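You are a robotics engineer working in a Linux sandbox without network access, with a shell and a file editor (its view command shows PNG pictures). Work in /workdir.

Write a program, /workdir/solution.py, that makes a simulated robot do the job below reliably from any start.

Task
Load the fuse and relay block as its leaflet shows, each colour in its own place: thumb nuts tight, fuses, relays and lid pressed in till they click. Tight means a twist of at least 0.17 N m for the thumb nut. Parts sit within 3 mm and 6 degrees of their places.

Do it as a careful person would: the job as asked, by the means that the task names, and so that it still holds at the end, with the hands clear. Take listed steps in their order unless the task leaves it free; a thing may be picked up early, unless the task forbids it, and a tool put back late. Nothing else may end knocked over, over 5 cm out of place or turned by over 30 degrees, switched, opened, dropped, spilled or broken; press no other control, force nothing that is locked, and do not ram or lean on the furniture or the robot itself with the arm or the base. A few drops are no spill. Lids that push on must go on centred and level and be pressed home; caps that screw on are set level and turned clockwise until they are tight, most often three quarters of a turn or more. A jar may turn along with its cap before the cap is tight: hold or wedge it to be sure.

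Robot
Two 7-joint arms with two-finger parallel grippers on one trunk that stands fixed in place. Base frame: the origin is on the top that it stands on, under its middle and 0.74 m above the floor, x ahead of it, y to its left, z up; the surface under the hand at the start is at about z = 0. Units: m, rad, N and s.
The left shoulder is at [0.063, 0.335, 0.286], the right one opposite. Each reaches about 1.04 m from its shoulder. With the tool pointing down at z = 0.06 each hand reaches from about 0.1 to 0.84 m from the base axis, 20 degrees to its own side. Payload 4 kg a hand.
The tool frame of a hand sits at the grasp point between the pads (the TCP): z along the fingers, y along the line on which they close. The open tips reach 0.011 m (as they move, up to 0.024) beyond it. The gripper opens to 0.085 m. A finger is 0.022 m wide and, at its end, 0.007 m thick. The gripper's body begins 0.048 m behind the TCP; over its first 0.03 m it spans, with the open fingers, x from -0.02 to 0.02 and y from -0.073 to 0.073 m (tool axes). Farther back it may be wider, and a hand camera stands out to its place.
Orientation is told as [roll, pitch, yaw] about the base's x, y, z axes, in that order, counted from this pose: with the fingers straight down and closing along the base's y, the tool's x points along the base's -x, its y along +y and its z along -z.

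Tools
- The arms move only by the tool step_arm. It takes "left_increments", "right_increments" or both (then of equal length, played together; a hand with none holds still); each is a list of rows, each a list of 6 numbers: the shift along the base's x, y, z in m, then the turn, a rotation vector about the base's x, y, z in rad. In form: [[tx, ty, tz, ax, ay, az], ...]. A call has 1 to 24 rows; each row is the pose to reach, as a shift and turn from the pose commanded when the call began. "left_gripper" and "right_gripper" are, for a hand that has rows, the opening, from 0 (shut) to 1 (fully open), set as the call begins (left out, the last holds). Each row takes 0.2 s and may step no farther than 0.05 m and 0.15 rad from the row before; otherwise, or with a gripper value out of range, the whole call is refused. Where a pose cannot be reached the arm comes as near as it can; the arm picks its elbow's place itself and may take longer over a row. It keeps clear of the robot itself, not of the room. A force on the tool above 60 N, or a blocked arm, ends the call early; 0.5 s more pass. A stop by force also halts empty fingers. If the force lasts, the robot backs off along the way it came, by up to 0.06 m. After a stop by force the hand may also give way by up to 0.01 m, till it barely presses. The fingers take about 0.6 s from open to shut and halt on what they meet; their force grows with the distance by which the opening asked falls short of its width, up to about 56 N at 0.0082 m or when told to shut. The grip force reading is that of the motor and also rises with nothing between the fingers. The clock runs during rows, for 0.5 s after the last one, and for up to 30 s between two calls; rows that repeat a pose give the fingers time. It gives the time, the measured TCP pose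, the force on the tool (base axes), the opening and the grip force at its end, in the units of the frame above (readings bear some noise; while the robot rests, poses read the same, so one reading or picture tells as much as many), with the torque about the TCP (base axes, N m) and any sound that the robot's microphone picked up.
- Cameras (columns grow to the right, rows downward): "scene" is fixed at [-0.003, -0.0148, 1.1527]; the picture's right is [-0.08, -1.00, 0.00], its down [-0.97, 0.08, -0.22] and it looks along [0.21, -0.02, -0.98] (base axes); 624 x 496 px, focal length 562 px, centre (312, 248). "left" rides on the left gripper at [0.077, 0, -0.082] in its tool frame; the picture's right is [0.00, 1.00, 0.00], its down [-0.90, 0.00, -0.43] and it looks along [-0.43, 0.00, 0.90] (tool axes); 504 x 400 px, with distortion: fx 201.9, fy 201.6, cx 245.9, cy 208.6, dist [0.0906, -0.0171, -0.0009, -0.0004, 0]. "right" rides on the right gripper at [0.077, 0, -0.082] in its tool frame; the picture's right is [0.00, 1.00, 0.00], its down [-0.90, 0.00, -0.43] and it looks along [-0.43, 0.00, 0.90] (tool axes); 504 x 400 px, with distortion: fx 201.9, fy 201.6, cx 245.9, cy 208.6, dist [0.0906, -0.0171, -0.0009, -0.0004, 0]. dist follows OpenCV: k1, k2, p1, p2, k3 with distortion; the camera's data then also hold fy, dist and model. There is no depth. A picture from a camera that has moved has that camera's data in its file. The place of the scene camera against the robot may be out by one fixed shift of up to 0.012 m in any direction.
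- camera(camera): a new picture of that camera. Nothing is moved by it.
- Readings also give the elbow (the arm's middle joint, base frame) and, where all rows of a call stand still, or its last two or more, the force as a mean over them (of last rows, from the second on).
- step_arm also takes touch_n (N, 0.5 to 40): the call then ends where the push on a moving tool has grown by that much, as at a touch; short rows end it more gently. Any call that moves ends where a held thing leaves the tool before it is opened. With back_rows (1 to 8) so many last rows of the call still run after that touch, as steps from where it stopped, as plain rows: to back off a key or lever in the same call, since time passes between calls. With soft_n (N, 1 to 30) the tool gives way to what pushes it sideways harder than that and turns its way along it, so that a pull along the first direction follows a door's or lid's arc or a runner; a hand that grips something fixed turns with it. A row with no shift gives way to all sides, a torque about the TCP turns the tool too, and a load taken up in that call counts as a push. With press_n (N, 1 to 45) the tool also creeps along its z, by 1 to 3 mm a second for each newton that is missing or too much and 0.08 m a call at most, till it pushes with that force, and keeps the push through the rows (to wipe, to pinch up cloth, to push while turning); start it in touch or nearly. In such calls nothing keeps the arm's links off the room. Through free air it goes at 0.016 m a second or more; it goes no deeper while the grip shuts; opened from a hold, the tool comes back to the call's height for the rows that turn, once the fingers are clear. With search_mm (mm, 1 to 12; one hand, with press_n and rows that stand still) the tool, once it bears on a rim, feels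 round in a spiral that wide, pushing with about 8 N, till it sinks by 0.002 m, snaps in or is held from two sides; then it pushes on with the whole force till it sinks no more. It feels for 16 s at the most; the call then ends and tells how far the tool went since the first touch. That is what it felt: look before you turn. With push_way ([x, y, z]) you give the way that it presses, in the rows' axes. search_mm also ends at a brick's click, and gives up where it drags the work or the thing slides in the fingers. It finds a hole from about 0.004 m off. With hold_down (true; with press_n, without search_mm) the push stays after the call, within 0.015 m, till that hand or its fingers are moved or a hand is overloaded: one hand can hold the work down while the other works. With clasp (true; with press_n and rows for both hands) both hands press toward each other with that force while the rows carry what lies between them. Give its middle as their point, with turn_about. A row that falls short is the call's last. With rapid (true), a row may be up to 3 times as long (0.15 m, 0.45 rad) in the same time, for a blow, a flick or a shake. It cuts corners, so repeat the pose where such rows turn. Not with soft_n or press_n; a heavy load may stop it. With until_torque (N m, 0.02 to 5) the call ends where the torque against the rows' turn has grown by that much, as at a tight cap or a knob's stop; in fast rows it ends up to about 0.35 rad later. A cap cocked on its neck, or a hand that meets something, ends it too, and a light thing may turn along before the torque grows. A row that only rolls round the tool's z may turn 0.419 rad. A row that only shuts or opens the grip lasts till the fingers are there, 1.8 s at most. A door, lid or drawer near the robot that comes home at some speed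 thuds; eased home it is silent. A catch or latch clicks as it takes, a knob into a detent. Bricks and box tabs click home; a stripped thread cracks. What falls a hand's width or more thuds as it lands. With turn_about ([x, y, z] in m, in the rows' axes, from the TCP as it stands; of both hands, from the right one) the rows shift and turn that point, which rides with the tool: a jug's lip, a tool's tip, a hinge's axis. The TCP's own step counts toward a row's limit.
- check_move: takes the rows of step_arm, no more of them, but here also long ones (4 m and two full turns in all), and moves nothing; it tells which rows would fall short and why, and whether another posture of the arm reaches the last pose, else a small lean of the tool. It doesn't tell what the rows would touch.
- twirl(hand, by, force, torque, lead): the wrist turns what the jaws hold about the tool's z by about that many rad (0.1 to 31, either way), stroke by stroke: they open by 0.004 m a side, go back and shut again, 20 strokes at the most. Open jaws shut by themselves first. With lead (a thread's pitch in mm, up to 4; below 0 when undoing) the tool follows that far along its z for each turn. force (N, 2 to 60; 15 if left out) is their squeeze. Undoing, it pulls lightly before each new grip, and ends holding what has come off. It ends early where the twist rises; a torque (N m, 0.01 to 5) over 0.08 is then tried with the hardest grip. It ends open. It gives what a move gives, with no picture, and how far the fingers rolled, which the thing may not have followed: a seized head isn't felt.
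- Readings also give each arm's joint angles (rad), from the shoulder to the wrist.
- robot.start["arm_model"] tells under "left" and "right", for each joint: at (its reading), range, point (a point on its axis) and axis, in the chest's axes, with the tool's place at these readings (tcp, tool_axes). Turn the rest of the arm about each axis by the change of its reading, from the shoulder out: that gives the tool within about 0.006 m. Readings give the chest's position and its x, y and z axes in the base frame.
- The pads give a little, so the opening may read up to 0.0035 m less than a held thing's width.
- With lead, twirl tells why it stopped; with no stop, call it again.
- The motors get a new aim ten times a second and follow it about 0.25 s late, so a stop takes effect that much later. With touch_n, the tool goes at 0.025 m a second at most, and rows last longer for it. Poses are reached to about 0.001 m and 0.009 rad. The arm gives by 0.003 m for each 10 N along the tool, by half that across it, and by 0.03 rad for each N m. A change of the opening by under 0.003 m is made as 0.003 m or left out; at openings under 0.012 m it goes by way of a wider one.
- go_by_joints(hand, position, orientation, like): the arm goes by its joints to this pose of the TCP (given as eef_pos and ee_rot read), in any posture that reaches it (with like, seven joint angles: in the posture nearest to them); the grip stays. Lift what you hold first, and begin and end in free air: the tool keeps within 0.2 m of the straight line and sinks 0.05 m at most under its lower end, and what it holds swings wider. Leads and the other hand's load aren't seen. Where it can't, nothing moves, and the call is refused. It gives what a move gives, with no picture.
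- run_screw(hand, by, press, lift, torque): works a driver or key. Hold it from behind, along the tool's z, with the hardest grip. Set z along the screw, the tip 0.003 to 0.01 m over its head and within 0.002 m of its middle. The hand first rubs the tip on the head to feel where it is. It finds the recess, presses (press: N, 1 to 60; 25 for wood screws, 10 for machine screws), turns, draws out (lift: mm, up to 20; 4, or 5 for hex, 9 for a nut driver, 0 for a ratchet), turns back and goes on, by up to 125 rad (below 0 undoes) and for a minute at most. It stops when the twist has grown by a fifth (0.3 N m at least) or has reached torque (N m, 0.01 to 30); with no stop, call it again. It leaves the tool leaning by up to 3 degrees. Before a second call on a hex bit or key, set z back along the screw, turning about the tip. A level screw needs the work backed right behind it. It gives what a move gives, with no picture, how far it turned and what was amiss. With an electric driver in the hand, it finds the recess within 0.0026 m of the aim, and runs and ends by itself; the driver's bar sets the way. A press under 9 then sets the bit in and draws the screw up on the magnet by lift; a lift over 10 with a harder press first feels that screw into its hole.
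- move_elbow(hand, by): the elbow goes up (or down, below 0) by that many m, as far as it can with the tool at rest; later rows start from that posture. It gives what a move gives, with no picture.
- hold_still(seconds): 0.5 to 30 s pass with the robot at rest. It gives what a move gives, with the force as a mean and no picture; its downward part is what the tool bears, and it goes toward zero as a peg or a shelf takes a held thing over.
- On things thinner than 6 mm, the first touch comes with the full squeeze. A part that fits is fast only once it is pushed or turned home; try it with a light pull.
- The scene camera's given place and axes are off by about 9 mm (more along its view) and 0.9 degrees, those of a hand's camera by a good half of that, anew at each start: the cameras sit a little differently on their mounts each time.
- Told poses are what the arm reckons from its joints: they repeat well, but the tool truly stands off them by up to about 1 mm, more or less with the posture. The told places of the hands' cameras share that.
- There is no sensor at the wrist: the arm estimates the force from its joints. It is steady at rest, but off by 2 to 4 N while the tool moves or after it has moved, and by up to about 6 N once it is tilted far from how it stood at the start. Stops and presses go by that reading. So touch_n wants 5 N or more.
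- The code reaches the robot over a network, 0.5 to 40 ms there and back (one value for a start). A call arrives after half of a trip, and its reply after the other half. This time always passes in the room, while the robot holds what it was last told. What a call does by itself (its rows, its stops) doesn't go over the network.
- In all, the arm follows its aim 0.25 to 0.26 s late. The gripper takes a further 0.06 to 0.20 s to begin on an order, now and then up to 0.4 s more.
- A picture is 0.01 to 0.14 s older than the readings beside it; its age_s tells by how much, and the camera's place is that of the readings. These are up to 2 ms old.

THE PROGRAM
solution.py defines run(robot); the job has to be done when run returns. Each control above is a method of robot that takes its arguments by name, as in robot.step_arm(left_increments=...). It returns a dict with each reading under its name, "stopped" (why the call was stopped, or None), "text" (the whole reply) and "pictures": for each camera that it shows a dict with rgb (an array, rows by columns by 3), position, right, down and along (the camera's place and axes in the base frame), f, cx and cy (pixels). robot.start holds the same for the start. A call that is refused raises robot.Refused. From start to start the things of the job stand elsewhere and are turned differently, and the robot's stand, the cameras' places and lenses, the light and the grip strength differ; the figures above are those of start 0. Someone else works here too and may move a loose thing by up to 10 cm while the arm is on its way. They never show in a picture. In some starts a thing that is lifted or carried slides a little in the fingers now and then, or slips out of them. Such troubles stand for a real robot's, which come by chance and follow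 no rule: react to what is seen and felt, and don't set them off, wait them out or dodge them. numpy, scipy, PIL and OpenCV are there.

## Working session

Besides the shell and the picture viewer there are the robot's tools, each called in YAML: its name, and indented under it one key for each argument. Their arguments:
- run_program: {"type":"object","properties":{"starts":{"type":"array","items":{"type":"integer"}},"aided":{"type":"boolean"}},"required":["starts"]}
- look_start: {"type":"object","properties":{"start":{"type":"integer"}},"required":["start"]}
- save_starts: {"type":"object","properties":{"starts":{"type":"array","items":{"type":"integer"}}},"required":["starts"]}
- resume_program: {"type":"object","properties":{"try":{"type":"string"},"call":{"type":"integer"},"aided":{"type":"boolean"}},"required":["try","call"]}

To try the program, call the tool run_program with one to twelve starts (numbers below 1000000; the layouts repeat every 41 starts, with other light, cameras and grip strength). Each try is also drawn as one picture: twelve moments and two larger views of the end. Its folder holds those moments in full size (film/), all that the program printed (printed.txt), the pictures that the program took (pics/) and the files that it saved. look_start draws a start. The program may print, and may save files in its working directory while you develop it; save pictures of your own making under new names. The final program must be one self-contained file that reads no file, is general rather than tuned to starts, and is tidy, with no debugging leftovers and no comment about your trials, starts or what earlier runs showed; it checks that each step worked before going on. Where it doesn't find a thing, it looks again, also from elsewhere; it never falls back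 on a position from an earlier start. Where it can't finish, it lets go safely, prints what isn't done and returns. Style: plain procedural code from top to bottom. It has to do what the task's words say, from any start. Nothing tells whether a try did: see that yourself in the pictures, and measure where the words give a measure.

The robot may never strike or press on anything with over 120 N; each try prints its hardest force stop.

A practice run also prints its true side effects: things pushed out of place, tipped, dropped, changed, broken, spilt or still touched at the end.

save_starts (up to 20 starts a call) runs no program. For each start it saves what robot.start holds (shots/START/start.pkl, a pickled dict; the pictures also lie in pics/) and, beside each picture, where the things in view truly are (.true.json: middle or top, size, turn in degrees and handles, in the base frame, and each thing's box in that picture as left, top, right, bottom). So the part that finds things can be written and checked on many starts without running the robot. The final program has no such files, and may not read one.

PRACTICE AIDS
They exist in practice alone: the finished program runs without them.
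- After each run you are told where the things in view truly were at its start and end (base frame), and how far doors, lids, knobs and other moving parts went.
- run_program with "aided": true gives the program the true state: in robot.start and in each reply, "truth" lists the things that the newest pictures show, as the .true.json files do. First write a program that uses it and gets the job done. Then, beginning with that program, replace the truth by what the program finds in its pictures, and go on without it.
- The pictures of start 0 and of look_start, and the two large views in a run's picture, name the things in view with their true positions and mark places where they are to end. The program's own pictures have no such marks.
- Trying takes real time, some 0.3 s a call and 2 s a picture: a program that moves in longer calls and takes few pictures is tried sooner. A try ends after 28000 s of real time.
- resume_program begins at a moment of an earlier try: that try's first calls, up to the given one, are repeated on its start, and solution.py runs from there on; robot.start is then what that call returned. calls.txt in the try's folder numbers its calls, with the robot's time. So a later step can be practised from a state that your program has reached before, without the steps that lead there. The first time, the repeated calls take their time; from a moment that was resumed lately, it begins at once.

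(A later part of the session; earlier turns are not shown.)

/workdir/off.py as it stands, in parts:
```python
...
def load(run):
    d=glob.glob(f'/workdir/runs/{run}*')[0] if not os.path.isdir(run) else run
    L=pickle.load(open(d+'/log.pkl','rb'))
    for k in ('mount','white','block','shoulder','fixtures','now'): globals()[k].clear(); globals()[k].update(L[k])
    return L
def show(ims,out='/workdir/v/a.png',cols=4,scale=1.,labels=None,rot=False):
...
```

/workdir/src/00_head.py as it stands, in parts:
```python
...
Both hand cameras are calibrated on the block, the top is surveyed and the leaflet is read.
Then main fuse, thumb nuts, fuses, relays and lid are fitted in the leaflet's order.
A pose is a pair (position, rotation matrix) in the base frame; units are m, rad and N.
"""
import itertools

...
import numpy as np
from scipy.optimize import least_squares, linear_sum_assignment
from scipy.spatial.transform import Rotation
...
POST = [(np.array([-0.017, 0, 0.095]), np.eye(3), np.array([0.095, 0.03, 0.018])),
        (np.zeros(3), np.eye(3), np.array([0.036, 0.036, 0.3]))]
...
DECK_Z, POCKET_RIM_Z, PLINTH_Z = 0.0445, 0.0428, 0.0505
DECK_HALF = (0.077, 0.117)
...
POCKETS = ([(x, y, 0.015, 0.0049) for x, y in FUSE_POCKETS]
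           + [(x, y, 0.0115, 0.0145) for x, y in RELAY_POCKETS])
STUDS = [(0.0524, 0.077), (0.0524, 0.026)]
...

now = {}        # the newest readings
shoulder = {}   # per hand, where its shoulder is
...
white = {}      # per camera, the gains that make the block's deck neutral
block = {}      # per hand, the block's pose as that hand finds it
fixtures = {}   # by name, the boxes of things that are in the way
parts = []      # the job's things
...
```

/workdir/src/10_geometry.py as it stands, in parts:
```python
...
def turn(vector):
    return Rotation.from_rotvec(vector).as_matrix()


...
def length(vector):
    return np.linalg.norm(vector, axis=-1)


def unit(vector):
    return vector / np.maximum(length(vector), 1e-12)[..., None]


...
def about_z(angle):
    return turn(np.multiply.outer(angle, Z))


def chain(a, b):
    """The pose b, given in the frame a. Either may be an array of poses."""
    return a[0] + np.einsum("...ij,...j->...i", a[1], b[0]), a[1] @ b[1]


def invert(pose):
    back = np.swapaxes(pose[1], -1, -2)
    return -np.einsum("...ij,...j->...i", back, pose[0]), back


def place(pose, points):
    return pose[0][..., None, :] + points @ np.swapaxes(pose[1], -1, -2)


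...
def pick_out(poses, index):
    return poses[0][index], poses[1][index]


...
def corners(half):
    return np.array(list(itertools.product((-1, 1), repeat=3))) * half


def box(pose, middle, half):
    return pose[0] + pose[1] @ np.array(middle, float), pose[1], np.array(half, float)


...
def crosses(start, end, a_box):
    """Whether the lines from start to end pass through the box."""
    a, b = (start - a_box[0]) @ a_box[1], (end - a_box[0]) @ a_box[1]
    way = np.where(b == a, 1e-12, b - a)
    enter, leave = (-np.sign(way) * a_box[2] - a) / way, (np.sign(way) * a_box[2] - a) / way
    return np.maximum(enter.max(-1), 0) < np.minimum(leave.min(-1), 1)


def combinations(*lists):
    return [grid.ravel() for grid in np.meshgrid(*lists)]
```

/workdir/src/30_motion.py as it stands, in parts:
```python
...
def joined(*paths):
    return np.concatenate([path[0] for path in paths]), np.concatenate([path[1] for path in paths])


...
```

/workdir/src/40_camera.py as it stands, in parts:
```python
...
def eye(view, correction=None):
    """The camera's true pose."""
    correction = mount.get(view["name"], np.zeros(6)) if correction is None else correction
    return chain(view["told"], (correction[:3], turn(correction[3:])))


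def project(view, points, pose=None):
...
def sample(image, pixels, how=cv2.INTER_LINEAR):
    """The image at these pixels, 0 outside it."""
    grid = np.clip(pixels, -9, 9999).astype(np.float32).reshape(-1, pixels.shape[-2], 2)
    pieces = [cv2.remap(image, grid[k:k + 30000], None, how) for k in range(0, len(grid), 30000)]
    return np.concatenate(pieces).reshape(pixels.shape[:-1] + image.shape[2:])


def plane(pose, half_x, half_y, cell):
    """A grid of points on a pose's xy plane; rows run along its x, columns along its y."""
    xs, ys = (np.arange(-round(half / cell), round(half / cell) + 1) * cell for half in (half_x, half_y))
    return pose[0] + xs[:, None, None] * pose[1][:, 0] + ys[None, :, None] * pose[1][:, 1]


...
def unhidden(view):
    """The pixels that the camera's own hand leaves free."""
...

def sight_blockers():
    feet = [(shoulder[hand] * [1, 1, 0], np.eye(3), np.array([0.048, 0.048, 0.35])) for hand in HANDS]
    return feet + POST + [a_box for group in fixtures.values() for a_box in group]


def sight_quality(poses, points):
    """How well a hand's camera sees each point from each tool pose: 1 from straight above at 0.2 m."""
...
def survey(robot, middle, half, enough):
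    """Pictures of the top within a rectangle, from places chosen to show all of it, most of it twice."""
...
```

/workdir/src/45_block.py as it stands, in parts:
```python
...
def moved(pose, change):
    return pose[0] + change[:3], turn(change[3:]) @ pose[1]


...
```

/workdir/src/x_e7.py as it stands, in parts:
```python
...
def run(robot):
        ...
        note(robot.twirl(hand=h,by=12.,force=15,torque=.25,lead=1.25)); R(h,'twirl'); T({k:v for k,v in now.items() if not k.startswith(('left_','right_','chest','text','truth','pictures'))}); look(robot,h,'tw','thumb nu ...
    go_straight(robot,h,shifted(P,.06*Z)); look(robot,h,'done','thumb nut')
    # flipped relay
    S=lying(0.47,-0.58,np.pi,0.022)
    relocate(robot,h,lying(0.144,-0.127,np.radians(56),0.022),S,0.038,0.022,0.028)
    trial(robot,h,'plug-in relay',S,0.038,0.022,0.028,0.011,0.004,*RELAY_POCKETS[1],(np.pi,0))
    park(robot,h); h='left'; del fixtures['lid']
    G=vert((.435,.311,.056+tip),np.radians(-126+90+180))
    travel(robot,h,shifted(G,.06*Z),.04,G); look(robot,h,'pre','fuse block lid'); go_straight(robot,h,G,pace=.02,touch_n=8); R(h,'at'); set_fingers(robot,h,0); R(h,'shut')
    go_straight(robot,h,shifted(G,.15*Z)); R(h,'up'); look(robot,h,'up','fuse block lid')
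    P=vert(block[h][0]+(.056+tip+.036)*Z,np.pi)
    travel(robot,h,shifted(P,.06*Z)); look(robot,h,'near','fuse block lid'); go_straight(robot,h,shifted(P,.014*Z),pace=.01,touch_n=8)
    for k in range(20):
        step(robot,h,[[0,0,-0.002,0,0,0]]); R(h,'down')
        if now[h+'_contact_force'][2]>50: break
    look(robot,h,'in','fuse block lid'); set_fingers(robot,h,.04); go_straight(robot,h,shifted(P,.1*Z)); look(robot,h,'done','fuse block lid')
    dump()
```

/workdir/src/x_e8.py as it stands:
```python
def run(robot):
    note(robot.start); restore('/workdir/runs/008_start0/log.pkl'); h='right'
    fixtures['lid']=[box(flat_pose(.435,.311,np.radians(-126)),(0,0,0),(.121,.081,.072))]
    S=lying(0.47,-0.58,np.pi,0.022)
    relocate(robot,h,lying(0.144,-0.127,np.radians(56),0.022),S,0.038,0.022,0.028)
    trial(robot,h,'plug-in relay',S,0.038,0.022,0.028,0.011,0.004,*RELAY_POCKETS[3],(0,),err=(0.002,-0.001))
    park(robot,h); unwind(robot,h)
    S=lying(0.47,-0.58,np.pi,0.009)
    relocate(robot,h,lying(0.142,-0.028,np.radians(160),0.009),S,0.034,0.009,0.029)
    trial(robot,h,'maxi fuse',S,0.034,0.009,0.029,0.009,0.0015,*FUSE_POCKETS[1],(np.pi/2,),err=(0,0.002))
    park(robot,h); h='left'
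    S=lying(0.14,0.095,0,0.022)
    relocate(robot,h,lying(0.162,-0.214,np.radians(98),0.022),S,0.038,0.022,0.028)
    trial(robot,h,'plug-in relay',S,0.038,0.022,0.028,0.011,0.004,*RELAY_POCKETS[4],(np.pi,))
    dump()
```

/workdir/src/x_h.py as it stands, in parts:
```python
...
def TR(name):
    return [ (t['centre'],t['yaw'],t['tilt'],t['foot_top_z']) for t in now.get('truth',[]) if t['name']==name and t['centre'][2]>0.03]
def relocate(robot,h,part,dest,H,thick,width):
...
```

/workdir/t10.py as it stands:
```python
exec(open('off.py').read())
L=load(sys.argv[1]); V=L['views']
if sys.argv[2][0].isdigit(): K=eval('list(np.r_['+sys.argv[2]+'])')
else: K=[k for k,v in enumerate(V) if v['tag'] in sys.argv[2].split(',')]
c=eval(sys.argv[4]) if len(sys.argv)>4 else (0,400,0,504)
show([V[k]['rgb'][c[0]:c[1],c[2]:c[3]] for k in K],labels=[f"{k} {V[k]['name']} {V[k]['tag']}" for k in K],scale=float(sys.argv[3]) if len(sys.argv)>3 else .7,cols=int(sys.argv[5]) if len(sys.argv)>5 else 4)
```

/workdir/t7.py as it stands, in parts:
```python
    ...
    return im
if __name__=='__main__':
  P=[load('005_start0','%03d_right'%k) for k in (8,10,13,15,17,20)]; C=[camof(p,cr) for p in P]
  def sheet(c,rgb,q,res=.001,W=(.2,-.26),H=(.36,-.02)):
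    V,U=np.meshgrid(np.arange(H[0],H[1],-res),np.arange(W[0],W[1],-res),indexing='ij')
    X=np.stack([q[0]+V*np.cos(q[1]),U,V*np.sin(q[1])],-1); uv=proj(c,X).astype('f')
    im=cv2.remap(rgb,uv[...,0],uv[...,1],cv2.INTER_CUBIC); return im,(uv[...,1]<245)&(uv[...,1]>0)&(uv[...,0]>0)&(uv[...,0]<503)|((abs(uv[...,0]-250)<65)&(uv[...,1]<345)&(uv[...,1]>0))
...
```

```bash
cd /workdir
cat > t11.py <<'E'
exec(open('off.py').read())
ims=[]
for run in sys.argv[1:]:
    L=load(run); V=[v for v in L['views'] if v['tag'] in('survey','cal')]
    P=plane((block['left'][0]+[0.03,0,.009],np.eye(3)),.42,.72,.0016); S=0;W=1e-9
    for v in V:
        px=project(v,P); w=sample(cv2.erode(unhidden(v),np.ones((5,5)),borderValue=0).astype(np.float32),px)
        d=eye(v)[0]-P; w=w*(d[...,2]/length(d)**2)**12*(((P-eye(v)[0])@eye(v)[1])[...,2]>0.02)
        for b in sight_blockers()[:4]: w=w*~crosses(eye(v)[0],P,b)
        S=S+sample(v['rgb'],px)*white[v['name']]*w[...,None]; W=W+w
    ims.append(np.clip(S/W[...,None],0,255).astype(np.uint8))
show(ims,cols=2,rot=True,labels=sys.argv[1:])
E
python3 t11.py 014_start0 014_start7 014_start17 014_start28
```

```text
(no output)
```

View /workdir/v/a.png

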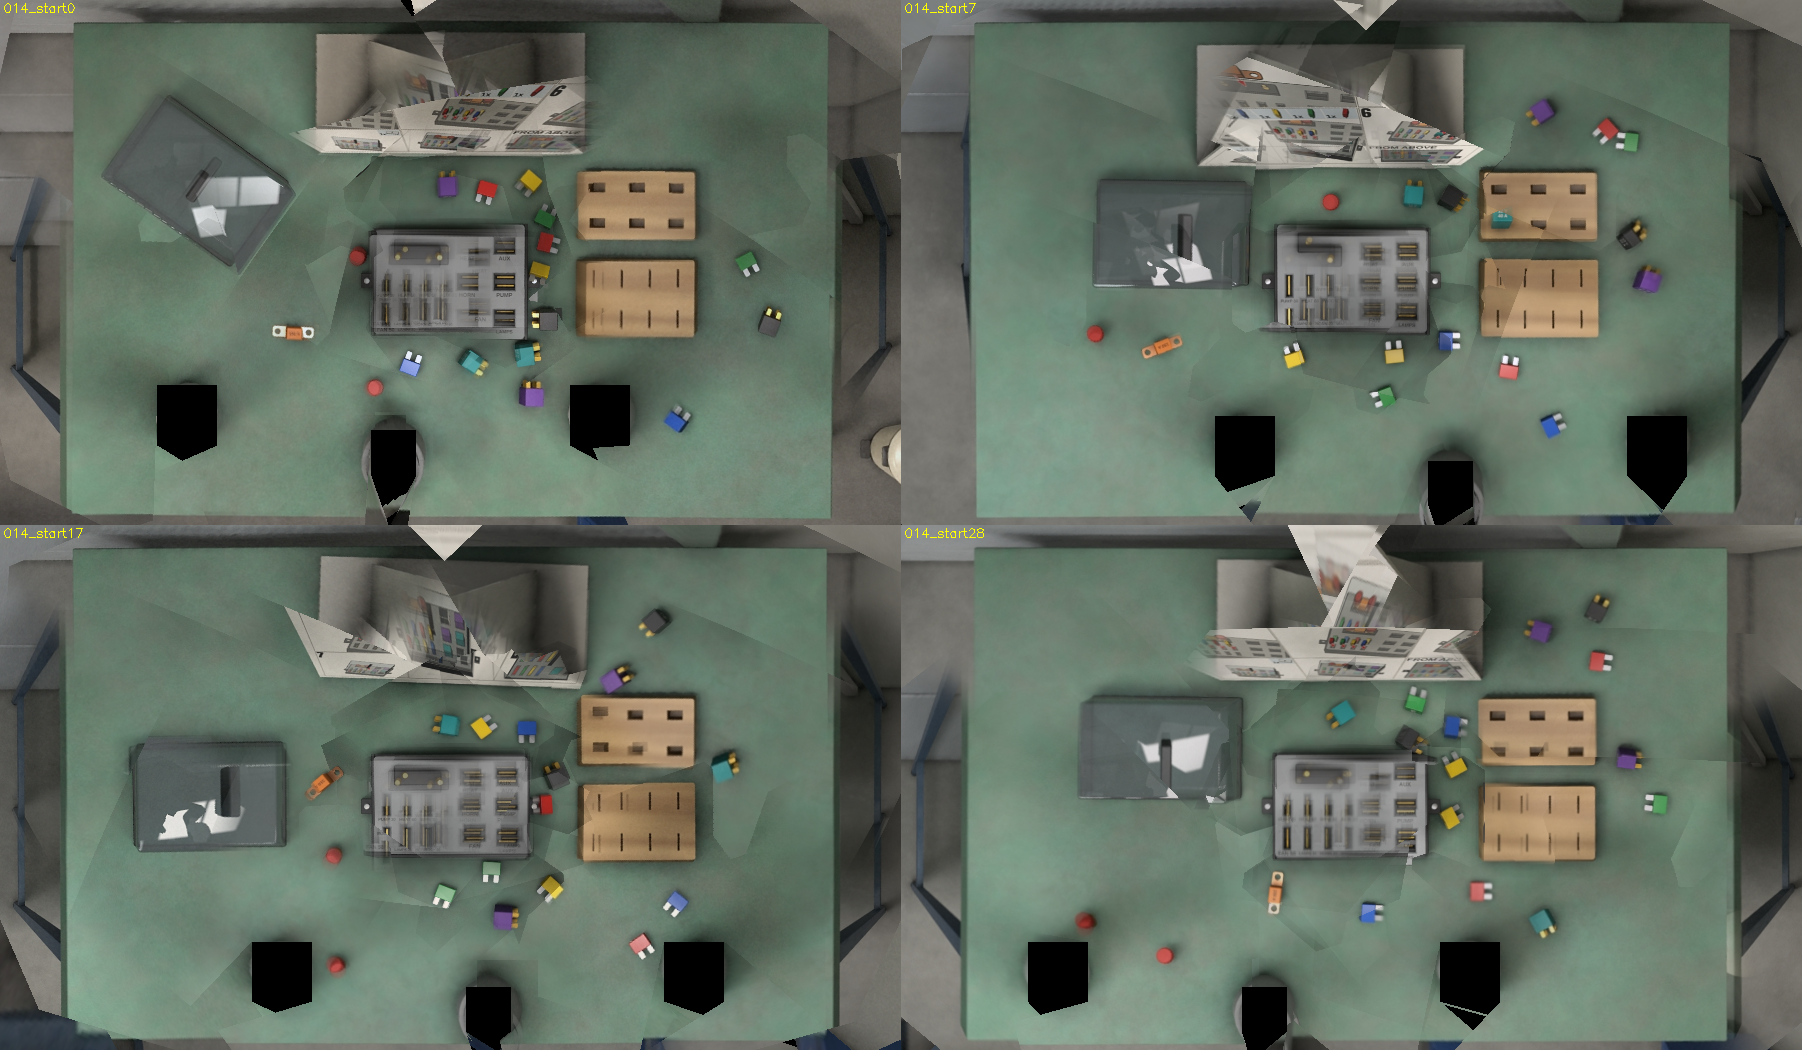

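```bash
cd /workdir && cat > t12.py <<'E'
exec(open('off.py').read())
def truth_of(L):
    o={}
    for v in L['views']:
        for t in v.get('truth') or []: o[(t['name'],tuple(t['centre']))]=t
    return list(o.values())
if __name__=='__main__':
  pts=[]
  for run in sorted(glob.glob('runs/014*')):
    L=load(run); V=[v for v in L['views'] if v['tag'] in('survey','cal')]; Tr=truth_of(L); print(run,len(Tr))
    for v in V:
        im=cv2.blur(v['rgb'].astype(np.float32),(2,2))*white[v['name']].astype(np.float32)
        P=np.array([t['centre'][:2]+[t['foot_top_z'][1]] for t in Tr if 'lid' not in t['name']])
        M=block['left'][0]+np.c_[np.random.uniform(-.33,-.1,30),np.random.uniform(-.55,.55,30),np.zeros(30)]
        for Q,m in((P,0),(M,1)):
            q=sight_quality((v['tool'][0][None],v['tool'][1][None]),Q)[0]>.25
            if q.any(): pts+=[np.r_[c,m] for c in sample(im,project(v,Q[q]))]
  A=np.array(pts); np.save('cols.npy',A)
  R,G,B=A[:,:3].T; a=R-(G+B)/2; b=(G-B)*.866; I=A[:,:3].mean(1)
  im=np.full((600,1500,3),128,np.uint8)
  for k in np.argsort(-A[:,3]):
    c=tuple(int(x) for x in np.clip(A[k,2::-1],0,255))
    cv2.circle(im,(int(300+a[k]*1.5),int(300-b[k]*1.5)),2,c,-1)
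    h=np.degrees(np.arctan2(b[k],a[k]))%360; cv2.circle(im,(int(620+((h+30)%360)*2.4),int(590-280*np.hypot(a[k],b[k])/I[k])),2,c,-1)
  for h in range(0,331,30): cv2.putText(im,str(h),(int(620+(h+30)*2.4)-10,15),0,.4,(0,0,0)); cv2.line(im,(int(620+(h+30)*2.4),20),(int(620+(h+30)*2.4),30),(0,0,0))
  for s in(.25,.5,1,1.5): cv2.putText(im,str(s),(600,int(590-280*s)),0,.4,(0,0,0))
  cv2.imwrite('v/a.png',im)
  m=A[:,3]==1; h=np.degrees(np.arctan2(b,a)); s=np.hypot(a,b)/I
  for n,x in(('h',h),('s',s),('I',I)): print(n,np.percentile(x[m],[2,5,10,50,90,95,98]))
E
python3 t12.py
```

```text
runs/014_start0 17
runs/014_start17 16
runs/014_start19 16
runs/014_start28 19
runs/014_start3 21
runs/014_start7 16
h [-29.49  96.21 114.65 130.03 138.82 140.63 143.21]
s [0.1  0.12 0.13 0.16 0.2  0.23 0.76]
I [ 67.98  81.82  91.31 116.82 135.9  142.88 147.92]
```

View /workdir/v/a.png

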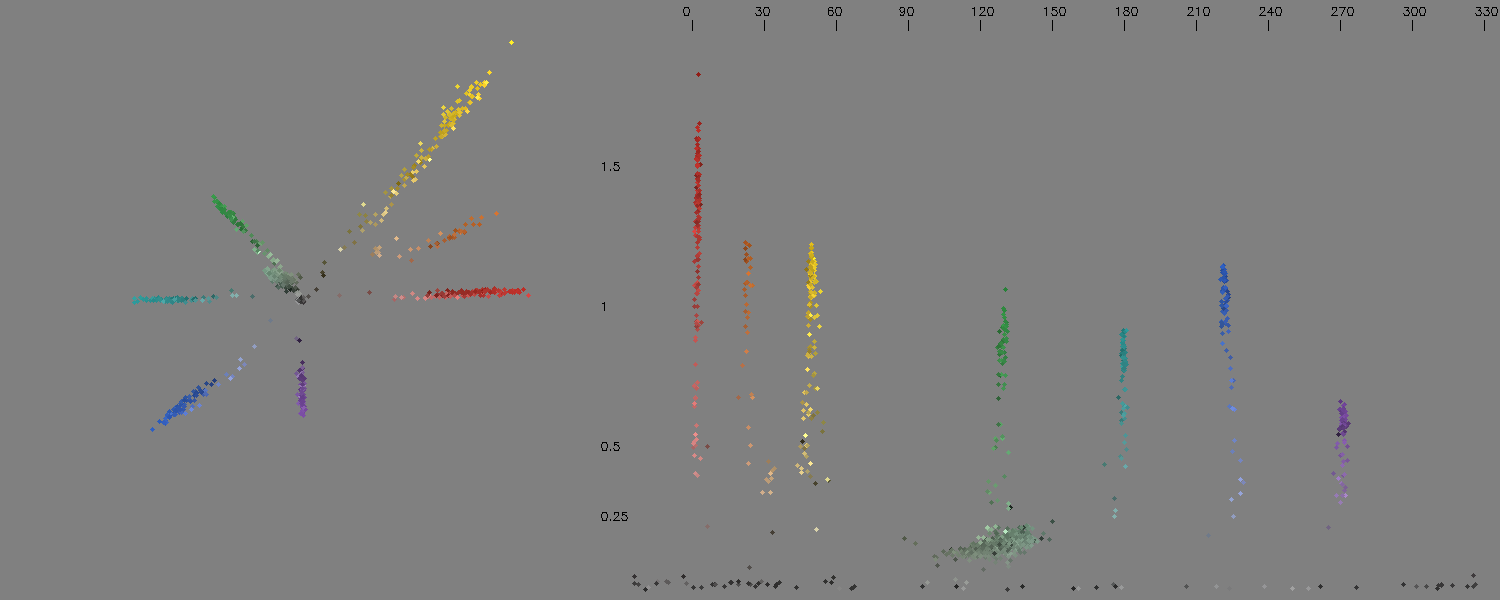

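```bash
cd /workdir
cat > t13.py <<'E'
exec(open('off.py').read())
def aim(view,p,half,n):
    o=eye(view)[0]; z=unit(p-o); x=unit(np.cross(z,Z)); y=np.cross(z,x)
    g=np.linspace(-half,half,n); return sample(view['rgb'],project(view,p+g[:,None,None]*y+g[None,:,None]*x),cv2.INTER_CUBIC)
ims=[];lab=[]
for run,p,half in(('012',(.105,.031,.012),.025),('012',(.327,-.013,.067),.025),('012',(.327,-.04,.059),.045),('012',(.327,-.065,.059),.025),('011',(.327,-.014,.055),.025),('012',(.429,-.084,.011),.03),('012',(.336,-.247,.005),.03)):
    L=load(run); p=np.array(p); c=[]
    for v in L['views']:
        o=eye(v)[0]; px=project(v,p[None])[0]
        if 15<px[0]<490 and 15<px[1]<330 and unhidden(v)[int(px[1]),int(px[0])] and (p-o)@eye(v)[1][:,2]>0: c.append((length(p-o)*(1+1.5*unit(o-p)[2]),v))
    for d,v in sorted(c,key=lambda e:e[0])[:3]: ims.append(aim(v,p,half,200)); lab.append('el %.0f d %.0f'%(np.degrees(np.arcsin(unit(eye(v)[0]-p)[2])),length(eye(v)[0]-p)*1e3))
show(ims,cols=7,labels=lab)
E
python3 t13.py
```

```text
(no output)
```

View /workdir/v/a.png

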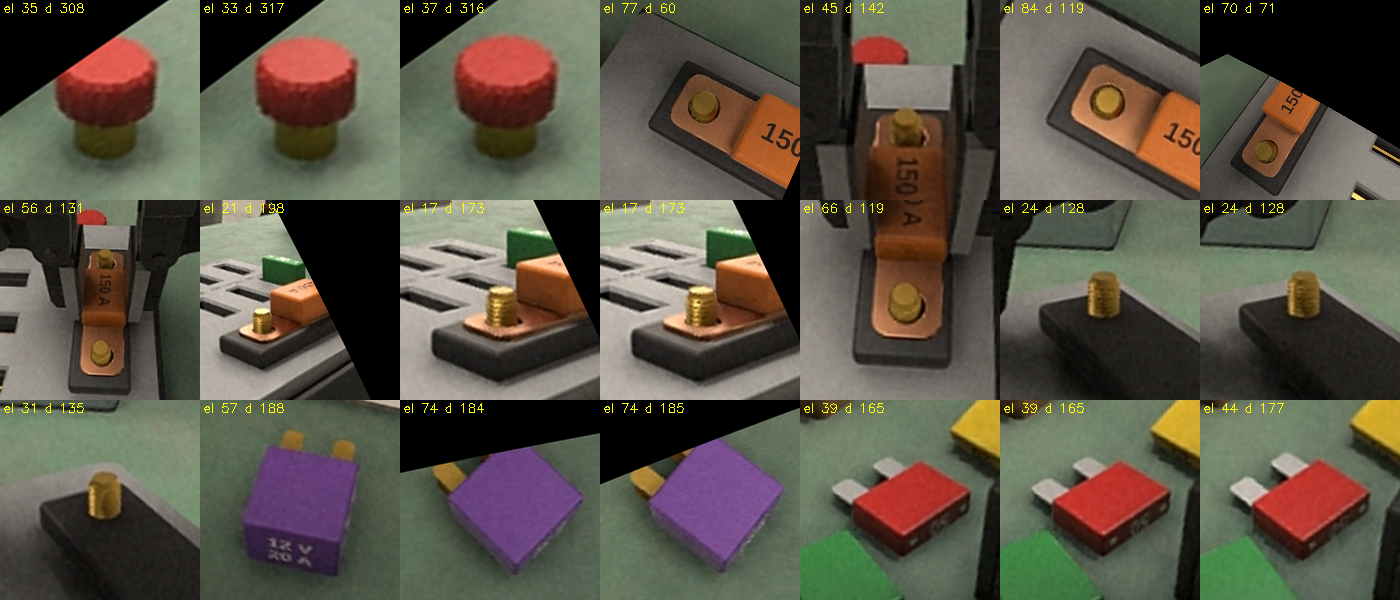

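```bash
cd /workdir && cat > src/50_shapes.py <<'E'
# ---------------------------------------------------------------- shapes and colours

def mesh(pieces):
    """Upright prisms as corners, edges, and the signs with which the edges run round the faces."""
    points, edges, faces = [], [], []
    for middle, half, sides in pieces:
        k = np.arange(sides)
        angles = (k + 0.5) * 2 * np.pi / sides
        ring = np.stack([np.cos(angles), np.sin(angles), 0 * k], 1) / (np.cos(np.pi / 4) if sides == 4 else 0.99)
        low, high = len(points) + k, len(points) + sides + k
        edges += [*zip(low, np.roll(low, -1)), *zip(high, np.roll(high, -1)), *zip(low, high)]
        points += [*((ring - Z) * half + middle), *((ring + Z) * half + middle)]
        one = np.eye(sides)
        faces.append(np.block([[one, -one, np.roll(one, 1, 1) - one], [np.repeat(np.eye(3)[:2], sides, 1)]]))
    return np.array(points) / 1000, np.array(edges), block_diag(*faces)


def part_boxes(part):
    return [box(part["pose"], np.divide(middle, 1000), np.divide(half, 1000))
            for layer in SHAPES[part["kind"]] for middle, half, _ in layer[1]]


@functools.cache
def meshes(kind):
    return [mesh(pieces) for _, pieces in SHAPES[kind]]


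@functools.cache
def part_outline(kind):
    """Points along the edges of a kind of thing."""
    return np.concatenate([np.linspace(points[a], points[b], int(length(points[a] - points[b]) / 0.02) + 1, False)
                           for points, edges, _ in meshes(kind) for a, b in edges])


def resting(kind, x, y, rotation, support=0.0):
    """The poses in which a thing, so turned, lies on a level support."""
    lowest = (part_outline(kind) @ rotation[..., 2, :, None])[..., 0].min(-1)
    return np.stack(np.broadcast_arrays(x, y, support - lowest), -1), rotation


def ramp(value, none, full):
    return np.clip((value - none) / (full - none), 0, 1)


def tints(rgb):
    """Hue in degrees, saturation and brightness."""
    a, b = rgb[..., 0] - (rgb[..., 1] + rgb[..., 2]) / 2, (rgb[..., 1] - rgb[..., 2]) * 0.866
    light = (rgb[..., 0] + rgb[..., 1] + rgb[..., 2]) / 3
    return np.degrees(np.arctan2(b, a)), np.hypot(a, b) / (light + 0.05), light


def share_of(colour, rgb):
    """How far each pixel of an evenly lit picture has this colour, from 0 to 1."""
    hue, saturation, light = tints(rgb)
    if colour in HUES:
        middle, spread, full = HUES[colour]
        off = np.abs((hue - middle + 180) % 360 - 180)
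        return ramp(off, 2 * spread, spread) * ramp(saturation, 0.2 if colour == "green" else 0.1, full)
    greenness = (rgb[..., 1] - rgb[..., 2]) / (light + 0.05)
    if colour == "mat":
        return ramp(np.abs(hue - 128), 55, 35) * ramp(greenness, 0.03, 0.07) * ramp(saturation, 0.4, 0.28)
    if colour == "black":
        return ramp(light, 0.85, 0.5) * ramp(saturation * light, 0.16, 0.09)
    if colour == "smoke":
        return ramp(greenness, 0.09, 0.02) * ramp(saturation, 0.3, 0.2)
    if colour == "paper":
        return ramp(rgb[..., 0] / (rgb[..., 1] + 0.01), 0.9, 1.0) * ramp(saturation, 0.3, 0.2)
    if colour == "steel":
        return ramp(rgb[..., 0] / (rgb[..., 1] + 0.01), 0.87, 0.98) * ramp(saturation, 0.3, 0.15) * ramp(light, 0.5, 0.8)
    brass = ramp(np.abs(hue - 45), 40, 22) * ramp(saturation, 0.15, 0.5)
    return np.maximum(brass, ramp(light, 1.35, 1.7))


def evenly_lit(view):
    """The picture with its colour cast and shadows taken out: the mat has a brightness of 1."""
    if "even" not in view:
        rgb = view["rgb"] * (white[view["name"]] / 117).astype(np.float32)
        small = cv2.resize(rgb, None, fx=0.25, fy=0.25, interpolation=cv2.INTER_AREA)
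        mat = share_of("mat", small)
        light = ((cv2.GaussianBlur(small.mean(2) * mat, (0, 0), 7) + 0.0085)
                 / (cv2.GaussianBlur(mat, (0, 0), 7) + 0.01))
        view["even"] = rgb / cv2.resize(light, rgb.shape[1::-1])[..., None]
    return view["even"]
E
cat > src/55_fit.py <<'E'
# ---------------------------------------------------------------- finding things

def sight_of(view, points, blockers):
    """The colours that a view shows at these points, and whether they are in plain sight."""
    position, rotation = eye(view)
    pixels = project(view, points)
    plain = sample(unhidden(view), pixels, cv2.INTER_NEAREST) * ((points - position) @ rotation[:, 2] > 0.01)
    low = np.minimum(points.reshape(-1, 3).min(0), position)
    high = np.maximum(points.reshape(-1, 3).max(0), position)
    for a_box in blockers:
        span = np.abs(a_box[1]) @ a_box[2]
        if (a_box[0] + span > low).all() and (a_box[0] - span < high).all():
            plain[plain > 0] = ~crosses(position, points[plain > 0], a_box)
    return sample(evenly_lit(view), pixels), plain.astype(np.float32)


def dark_of_block(view, points):
    """Where the block's black base, its pockets or its plinth lie in the line of sight."""
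    origin = eye(view)[0]
    ends = origin + (points - origin) * (origin[2] / (origin[2] - points[..., 2:]))
    on_deck = place(invert(block[view["name"]]), origin + (ends - origin) * (1 - DECK_Z / origin[2]))
    x, y = on_deck[..., 0], on_deck[..., 1]
    light = (np.abs(x) < DECK_HALF[0] - 0.003) & (np.abs(y) < DECK_HALF[1] - 0.003)
    for px, py, half_x, half_y in POCKETS + [(*np.mean(STUDS, 0), 0.016, 0.042)]:
        light &= (np.abs(x - px) > half_x + 0.002) | (np.abs(y - py) > half_y + 0.002)
    return ~light & np.any([crosses(origin, ends, (*a_box[:2], a_box[2] + 0.002)) for a_box in fixtures["block"]], 0)


def sharpness(view, points):
    """1 for a point seen from straight above at 0.2 m, less from farther off or aslant."""
    toward = eye(view)[0] - points
    return 0.2 * toward[..., 2] / (toward * toward).sum(-1)


def overlay(views, points, colours):
    """For each colour, its share at these points as all the views show it together."""
    sums, total = {colour: 0 for colour in colours}, 1e-3
    for view in views:
        rgb, plain = sight_of(view, points, sight_blockers())
        weight = plain * np.minimum(sharpness(view, points), 0.7).astype(np.float32) ** 3
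        total = total + weight
        for colour in colours:
            share = share_of(colour, rgb)
            if colour == "black":
                share[share > 0] *= ~dark_of_block(view, points[share > 0])
            sums[colour] = sums[colour] + weight * share
    return {colour: sums[colour] / total for colour in colours}


def best_views(views, position, count, blockers):
    """The views that show a place best, from ways that differ."""
    scores = np.array([sight_of(view, position + corners(0.012) + 0.012 * Z, blockers)[1].mean() ** 2
                       * min(sharpness(view, position), 1.2) for view in views])
    ways, chosen = unit(np.array([eye(view)[0] for view in views]) - position), []
    while len(chosen) < count and scores.max() > 0.05:
        chosen.append(views[scores.argmax()])
        scores *= ramp(length(ways - ways[scores.argmax()]), 0, 0.7)
    return chosen


def scorer(part, views, screen, half, blockers):
    """Makes a function that tells, for poses of a thing, how much of the right colour less how much of
    the wrong colour its outline holds, and the outline's area. Both are reckoned on a screen near it."""
    cell, sheets = half / 70, []
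    points = plane(screen, half, half, cell)
    for view in views:
        rgb, plain = sight_of(view, points, blockers)
        shares = [share_of(layer[0] or part["colour"], rgb) for layer in SHAPES[part["kind"]]]
        maps = [(share - 0.5) * plain for share in shares]
        maps[1:] = [0.7 * layer * (1 - shares[0] * (layer < 0)) for layer in maps[1:]]
        if part["colour"] == "black" and part.get("state") != "held":
            maps[0] *= ~((maps[0] > 0) & dark_of_block(view, points))
        sums = [(np.cumsum(layer, 1) - layer / 2).astype(np.float32) for layer in maps]
        toward = (eye(view)[0] - screen[0]) @ screen[1]
        sheets.append((toward, sums, toward[2] / (toward @ toward)))
    along = (np.arange(8 if half < 0.1 else 24)[:, None] + 0.5) / (8 if half < 0.1 else 24)

    def score(poses):
        right = area = 0
        for layer, (corner_points, edges, faces) in enumerate(meshes(part["kind"])):
            local = place(chain(invert(screen), poses), corner_points)
            for origin, sums, weight in sheets:
                flat = origin[:2] + (local[..., :2] - origin[:2]) * origin[2] / (origin[2] - local[..., 2:])
                flat = np.clip(flat[..., ::-1] / cell + 70, 0, 140).astype(np.float32)
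                start, way = flat[:, edges[:, 0]], flat[:, edges[:, 1]] - flat[:, edges[:, 0]]
                pixels = (start[:, :, None] + along.astype(np.float32) * way[:, :, None]).reshape(len(flat), -1, 2)
                inside = (sample(sums[layer], pixels).reshape(len(flat), len(edges), -1).mean(2) * way[..., 1]) @ faces.T
                sizes = ((start[..., 0] + way[..., 0] / 2) * way[..., 1]) @ faces.T
                right = right + weight * (inside * np.sign(sizes)).sum(1)
                area = area + weight * np.abs(sizes).sum(1) * (0.35 if layer else 0.5)
        scale = cell ** 2 / sum(sheet[2] for sheet in sheets)
        return right * scale, area * scale

    return score


def improve(score, poses, spread, keep=(8, 4, 2, 1), bound=None):
    """Climbs from the best of the poses by ever smaller random changes. The spread is a matrix whose
    rows are the changes allowed, each a shift and a turn. Gives the best pose, its score and its fill."""
    def value(tried):
        return score(tried)[0] * (1 if bound is None else bound(tried))

    weights = np.log(8.5 / np.arange(1, 9))
    for stage, count in enumerate(keep):
        poses = pick_out(poses, np.argsort(-value(poses))[:count])
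        count = len(poses[0])
        for size in 0.78 ** np.arange(3 * stage, 3 * stage + (3 if count > 1 else 5)):
            changes = RANDOM.normal(size=(count, 16, len(spread))) @ spread * size
            changes = np.concatenate([changes, -changes], 1)
            tried = moved((np.repeat(poses[0], 32, 0), np.repeat(poses[1], 32, 0)), changes.reshape(-1, 6))
            best = np.argsort(-value(tried).reshape(count, 32))[:, :8]
            poses = moved(poses, weights @ changes[np.arange(count)[:, None], best] / weights.sum())
    right, area = score(poses)
    return pick_out(poses, 0), right[0], right[0] / max(area[0], 1e-9)


def fit_thing(part, views, position, reach=0.004):
    """The pose of a thing near a position: (pose, score, fill). It lies on the top in its usual way,
    unless some other pose fits clearly better."""
    kind = part["kind"]
    size = length(part_outline(kind)).max()
    blockers = sight_blockers(part) + [a_box for other in parts if other is not part and other["pose"]
                                       and length(other["pose"][0] - position) < 0.07 for a_box in part_boxes(other)[:1]]
    views = best_views(views, position, 4, blockers)
    if not views:
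        return None, 0, 0
    score = scorer(part, views, (position, np.eye(3)), 1.5 * size + 0.016 + reach, blockers)
    dx, dy, yaw = combinations([-reach, 0, reach], [-reach, 0, reach], np.arange(24) * np.pi / 12)
    spread = np.diag([0.002 + size / 50] * 3 + [0.003 / size + 0.02] * 3)
    lying = improve(score, resting(kind, position[0] + dx, position[1] + dy, about_z(yaw) @ USUAL.get(kind, np.eye(3))),
                    spread[[0, 1, 5]])
    if size > 0.1:
        return lying

    def above_top(poses):
        return ramp(place(poses, meshes(kind)[0][0])[..., 2].min(1), -0.02, -0.0005)

    tried = moved(lying[0], RANDOM.normal(size=(100, 6)) @ spread * 1.5)
    if lying[2] < 0.72:
        rotations = Rotation.random(900, RANDOM).as_matrix()
        tried = joined(tried, (position + RANDOM.normal(size=(900, 3)) * [0.003, 0.003, 0.006], rotations))
    free = improve(score, tried, spread, (12, 6, 3, 1) if lying[2] < 0.72 else (3, 2, 1, 1), above_top)
    LAST[:] = lying, free
    return free if free[1] > lying[1] + 0.07 * abs(lying[1]) else lying


LAST = []


def peaks(share, points, size, count):
    """The middles of the fullest patches of this size in a map."""
    cells = int(size / length(points[0, 1] - points[0, 0])) | 1
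    full, found = cv2.GaussianBlur(cv2.blur(share, (cells, cells)), (0, 0), cells / 6), []
    while len(found) < count and full.max() > 0.15:
        row, column = np.unravel_index(full.argmax(), full.shape)
        found.append(points[row, column])
        cv2.circle(full, (int(column), int(row)), int(1.3 * cells), 0, -1)
    return found


def search(wanted, views, middle, half, heights=(0.009, 0.02)):
    """Gives poses to those of the wanted things that the views show within a rectangle."""
    sorts = sorted({(part["kind"], part["colour"]) for part in wanted})
    maps, found = [], []
    for height in heights:
        points = plane((middle * [1, 1, 0] + height * Z, np.eye(3)), *half, 0.003)
        maps.append((points, overlay(views, points, {colour for _, colour in sorts})))
    for kind, colour in sorts:
        size = 0.8 * np.sort(np.ptp(meshes(kind)[0][0], axis=0))[1]
        count = sum(part["colour"] == colour for part in parts + wanted) // 2 + 2
        spots = []
        for points, shares in maps:
            share = shares[colour] * on_top(points)
            spots += [(cv2.blur(share, (5, 5))[(points == spot).all(2)][0], spot) for spot in peaks(share, points, size, count)]
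        taken = [part["pose"][0] for part in parts if part["pose"] and part["colour"] == colour]
        for _, spot in sorted(spots, key=lambda entry: -entry[0]):
            if all(length(spot - other) > 0.026 for other in taken):
                taken.append(spot)
                found.append((*fit_thing({"kind": kind, "colour": colour}, views, spot), kind, colour))
    for pose, _, fill, kind, colour in sorted(found, key=lambda entry: -entry[1]):
        part = next((p for p in wanted if (p["kind"], p["colour"], p["pose"]) == (kind, colour, None)), None)
        if part and fill > 0.35 and all(length(pose[0] - other["pose"][0]) > 0.017 for other in parts if other["pose"]):
            part.update(pose=pose, fill=fill)


def on_top(points):
    local = place(invert(block["left"]), points)
    return (np.abs(local[..., 0] - 0.025) < 0.39) & (np.abs(local[..., 1]) < 0.59)
E
python3 - <<'E'
s=open('/workdir/src/00_head.py').read()
s=s.replace('import itertools','import functools\nimport itertools').replace('from scipy.optimize','from scipy.linalg import block_diag\nfrom scipy.optimize')
s=s.replace('''now = {}  ''','''# Things in their own frames, upright and centred, in mm: layers of one colour (None: the thing's own),
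# each made of prisms (middle, half size, number of sides).
SHAPES = {
    "fuse": [(None, [((0, 0, 6.2), (4.5, 14.5, 10.8), 4)]),
             ("steel", [((0, y, -10.8), (0.5, 4, 6.2), 4) for y in (-8, 8)])],
    "relay": [(None, [((0, 0, 6), (11, 14, 13), 4)]),
              ("brass", [((x, y, -13), (0.5, 3.2, 6), 4) for x in (-5.5, 5.5) for y in (-8, 8)])],
    "thumb nut": [(None, [((0, 0, 7), (12.5, 12.5, 5.5), 12)]), ("brass", [((0, 0, -5.5), (8, 8, 7), 8)])],
    "main fuse": [(None, [((0, 0, 1), (14.5, 9.5, 6), 4)] + [((x, 0, -6), (9.7, 8.5, 1), 4) for x in (-24.2, 24.2)])],
    "lid": [(None, [((0, 0, -10), (121, 81, 26), 4)]), ("black", [((0, 0, 26), (7, 35, 10), 4)])],
    "rack": [(None, [((0, 0, 0), (55, 90, 9), 4)])],
    "leaflet": [(None, [((0, 0, 0), (152, 210, 2), 4)])],
}
ON_ITS_FACE = np.array([[0, 0, -1.0], [0, 1, 0], [1, 0, 0]])
USUAL = {"fuse": ON_ITS_FACE, "relay": ON_ITS_FACE,
         "leaflet": Rotation.from_euler("y", -60, degrees=True).as_matrix()}

# Colours: hue and its spread in degrees, and the saturation that counts as full.
HUES = {"red": (2, 9, 0.6), "orange": (22, 5, 0.7), "wood": (33, 7, 0.3), "yellow": (50, 8, 0.7),
        "green": (129, 16, 0.55), "teal": (180, 16, 0.55), "blue": (222, 16, 0.55), "purple": (271, 18, 0.35)}

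RANDOM = np.random.default_rng(1)

now = {}  ''')
open('/workdir/src/00_head.py','w').write(s)
s=open('/workdir/src/45_block.py').read()
s=s.replace('return pose[0] + change[:3], turn(change[3:]) @ pose[1]','return pose[0] + change[..., :3], turn(change[..., 3:]) @ pose[1]')
open('/workdir/src/45_block.py','w').write(s)
s=open('/workdir/src/40_camera.py').read()
s=s.replace('''def sight_blockers():''','''def sight_blockers(without=None):''').replace('''    return feet + POST + [a_box for group in fixtures.values() for a_box in group]
''','''    large = [a_box for part in parts if part["kind"] in ("lid", "rack", "leaflet") and part["pose"]
             and part is not without for a_box in part_boxes(part)]
    return feet + POST + large + [a_box for group in fixtures.values() for a_box in group]
''').replace('np.random.uniform','RANDOM.uniform')
open('/workdir/src/40_camera.py','w').write(s)
E
cat > t14.py <<'E'
exec(open('t12.py').read().split("if __name__")[0])
def draw(view,part,im,off=(0,0),s=1,col=(255,255,0)):
    for pts,edges,_ in meshes(part['kind']):
        px=(project(view,place(part['pose'],pts))-off+.5)*s-.5
        for a,b in edges: cv2.line(im,tuple((px[a]*16).astype(int)),tuple((px[b]*16).astype(int)),col,1,cv2.LINE_AA,4)
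def crop(view,part,s=3,r=28):
    c=np.round(project(view,part['pose'][0][None])[0]).astype(int)-r
    im=cv2.resize(np.pad(view['rgb'],((300,300),(300,300),(0,0)))[c[1]+300:c[1]+300+2*r,c[0]+300:c[0]+300+2*r],None,fx=s,fy=s,interpolation=cv2.INTER_CUBIC)
    o=im.copy(); draw(view,part,o,c,s,(255,255,255)); return cv2.addWeighted(im,.55,o,.45,0)
NM={'fuse':'maxi fuse','relay':'plug-in relay','lid':'fuse block lid'}
def report(part,Tr):
    if not part['pose']: return print(part['kind'],part['colour'],'NOT FOUND')
    c=[t for t in Tr if t['name']==NM.get(part['kind'],part['kind'])]; p,Rm=part['pose']
    t=min(c,key=lambda t:length(p-t['centre'])) if c else None
    ax={'relay':1,'fuse':1}.get(part['kind'],0)
    e=(p-t['centre'])*1e3 if t else p*1e3
    yaw=np.degrees(np.arctan2(Rm[1,ax],Rm[0,ax])); dy=(yaw-(t['yaw'] if t else 0)+45)%90-45
    return e,dy,np.degrees(np.arccos(Rm[2,2])),t['tilt'] if t else -1
def newparts():
    return [dict(kind=k,colour=c,pose=None) for k,c in [('fuse',c) for c in('green','blue','red','yellow')]*2+[('relay',c) for c in('black','purple','teal')]*2+[('thumb nut','red')]*2+[('main fuse','orange')]]
if __name__=='__main__':
  ims=[];lab=[]
  for run in sys.argv[1:]:
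    L=load(run); V=[v for v in L['views'] if v['tag'] in('survey','cal')]; Tr=truth_of(L); parts.clear(); del fixtures['leaflet']
    t=time.time(); B=block['left'][0]
    big=[dict(kind='leaflet',colour='paper',pose=None)]; parts+=big
    r=fit_thing(big[0],V,B+[.276,0,.132],.015); big[0].update(pose=r[0],fill=r[2])
    w=[dict(kind='rack',colour='wood',pose=None) for _ in(0,1)]; parts+=w; search(w,V,B+[.025,0,0],(.39,.59),(.018,))
    w=[dict(kind='lid',colour='smoke',pose=None)]; parts+=w; search(w,V,B+[.025,0,0],(.39,.59),(.05,)); print(time.time()-t)
    w=newparts(); parts+=w; search(w,V,B+[.025,0,0],(.39,.59)); print(run,time.time()-t)
    for p in parts:
        r=report(p,Tr)
        if r:
            print(f"{p['kind']:10s}{p['colour']:7s} fill {p['fill']:.2f}",r[0].round(1),'dyaw %.1f tilt %.0f/%d'%r[1:])
            if p['kind'] not in('lid','rack','leaflet'): ims.append(crop(best_views(V,p['pose'][0],1,sight_blockers())[0],p)); lab.append('%.2f'%p['fill'])
  show(ims,cols=9,labels=lab)
E
python3 t14.py 014_start0
```

```text
4.181065320968628
014_start0 19.564810752868652
leaflet   paper   fill 0.07 [ 547.6 -103.3  132.6] dyaw 1.0 tilt 60/-1
rack      wood    fill 0.99 [ 246.9 -391.7    9. ] dyaw 1.0 tilt 0/-1
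rack      wood    fill 0.85 [ 396.5 -392.3    9. ] dyaw -0.1 tilt 0/-1
lid       smoke   fill 0.55 [437.8 311.6  36. ] dyaw -34.9 tilt 0/-1
fuse      green   fill 0.72 [-0.7 -2.3 -0.5] dyaw -0.1 tilt 90/90
fuse      blue    fill 0.56 [-169.8  125.3   13.7] dyaw -6.8 tilt 56/90
fuse      red     fill 0.82 [ 0.2 -1.9 -0.5] dyaw -0.5 tilt 90/90
fuse      yellow  fill 0.78 [ 0.7 -2.4 -0.5] dyaw -0.1 tilt 90/90
fuse      green   fill 0.61 [ 1.2 -2.1 -0.5] dyaw -0.9 tilt 90/90
fuse      blue    fill 0.67 [-0.4 -0.9 -0.5] dyaw -0.2 tilt 90/90
fuse      red     fill 0.75 [-0.2 -1.9 -0.5] dyaw 0.1 tilt 90/90
fuse      yellow  fill 0.63 [ 0.2 -1.  -0.1] dyaw -0.9 tilt 116/117
relay     black   fill 0.85 [ 89.1 124.9  13.4] dyaw -2.5 tilt 95/90
relay     purple  fill 0.63 [-0.5 -1.3  0. ] dyaw 0.7 tilt 90/90
relay     teal    fill 0.67 [-0.7 -1.4  0.8] dyaw -0.1 tilt 86/90
relay     black   fill 0.48 [ 132.4 -145.7    0. ] dyaw 31.1 tilt 90/90
relay     purple  fill 0.73 [ 0.9 -0.8  0. ] dyaw -0.1 tilt 90/90
relay     teal    fill 0.51 [-0.3 -1.5  0. ] dyaw 1.2 tilt 90/90
thumb nut red     fill 0.67 [ 0.6 -1.6 -0.5] dyaw -24.0 tilt 0/0
thumb nut red     fill 0.62 [ 0.4 -1.4 -0.5] dyaw 30.3 tilt 0/0
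main fuse orange NOT FOUND
```

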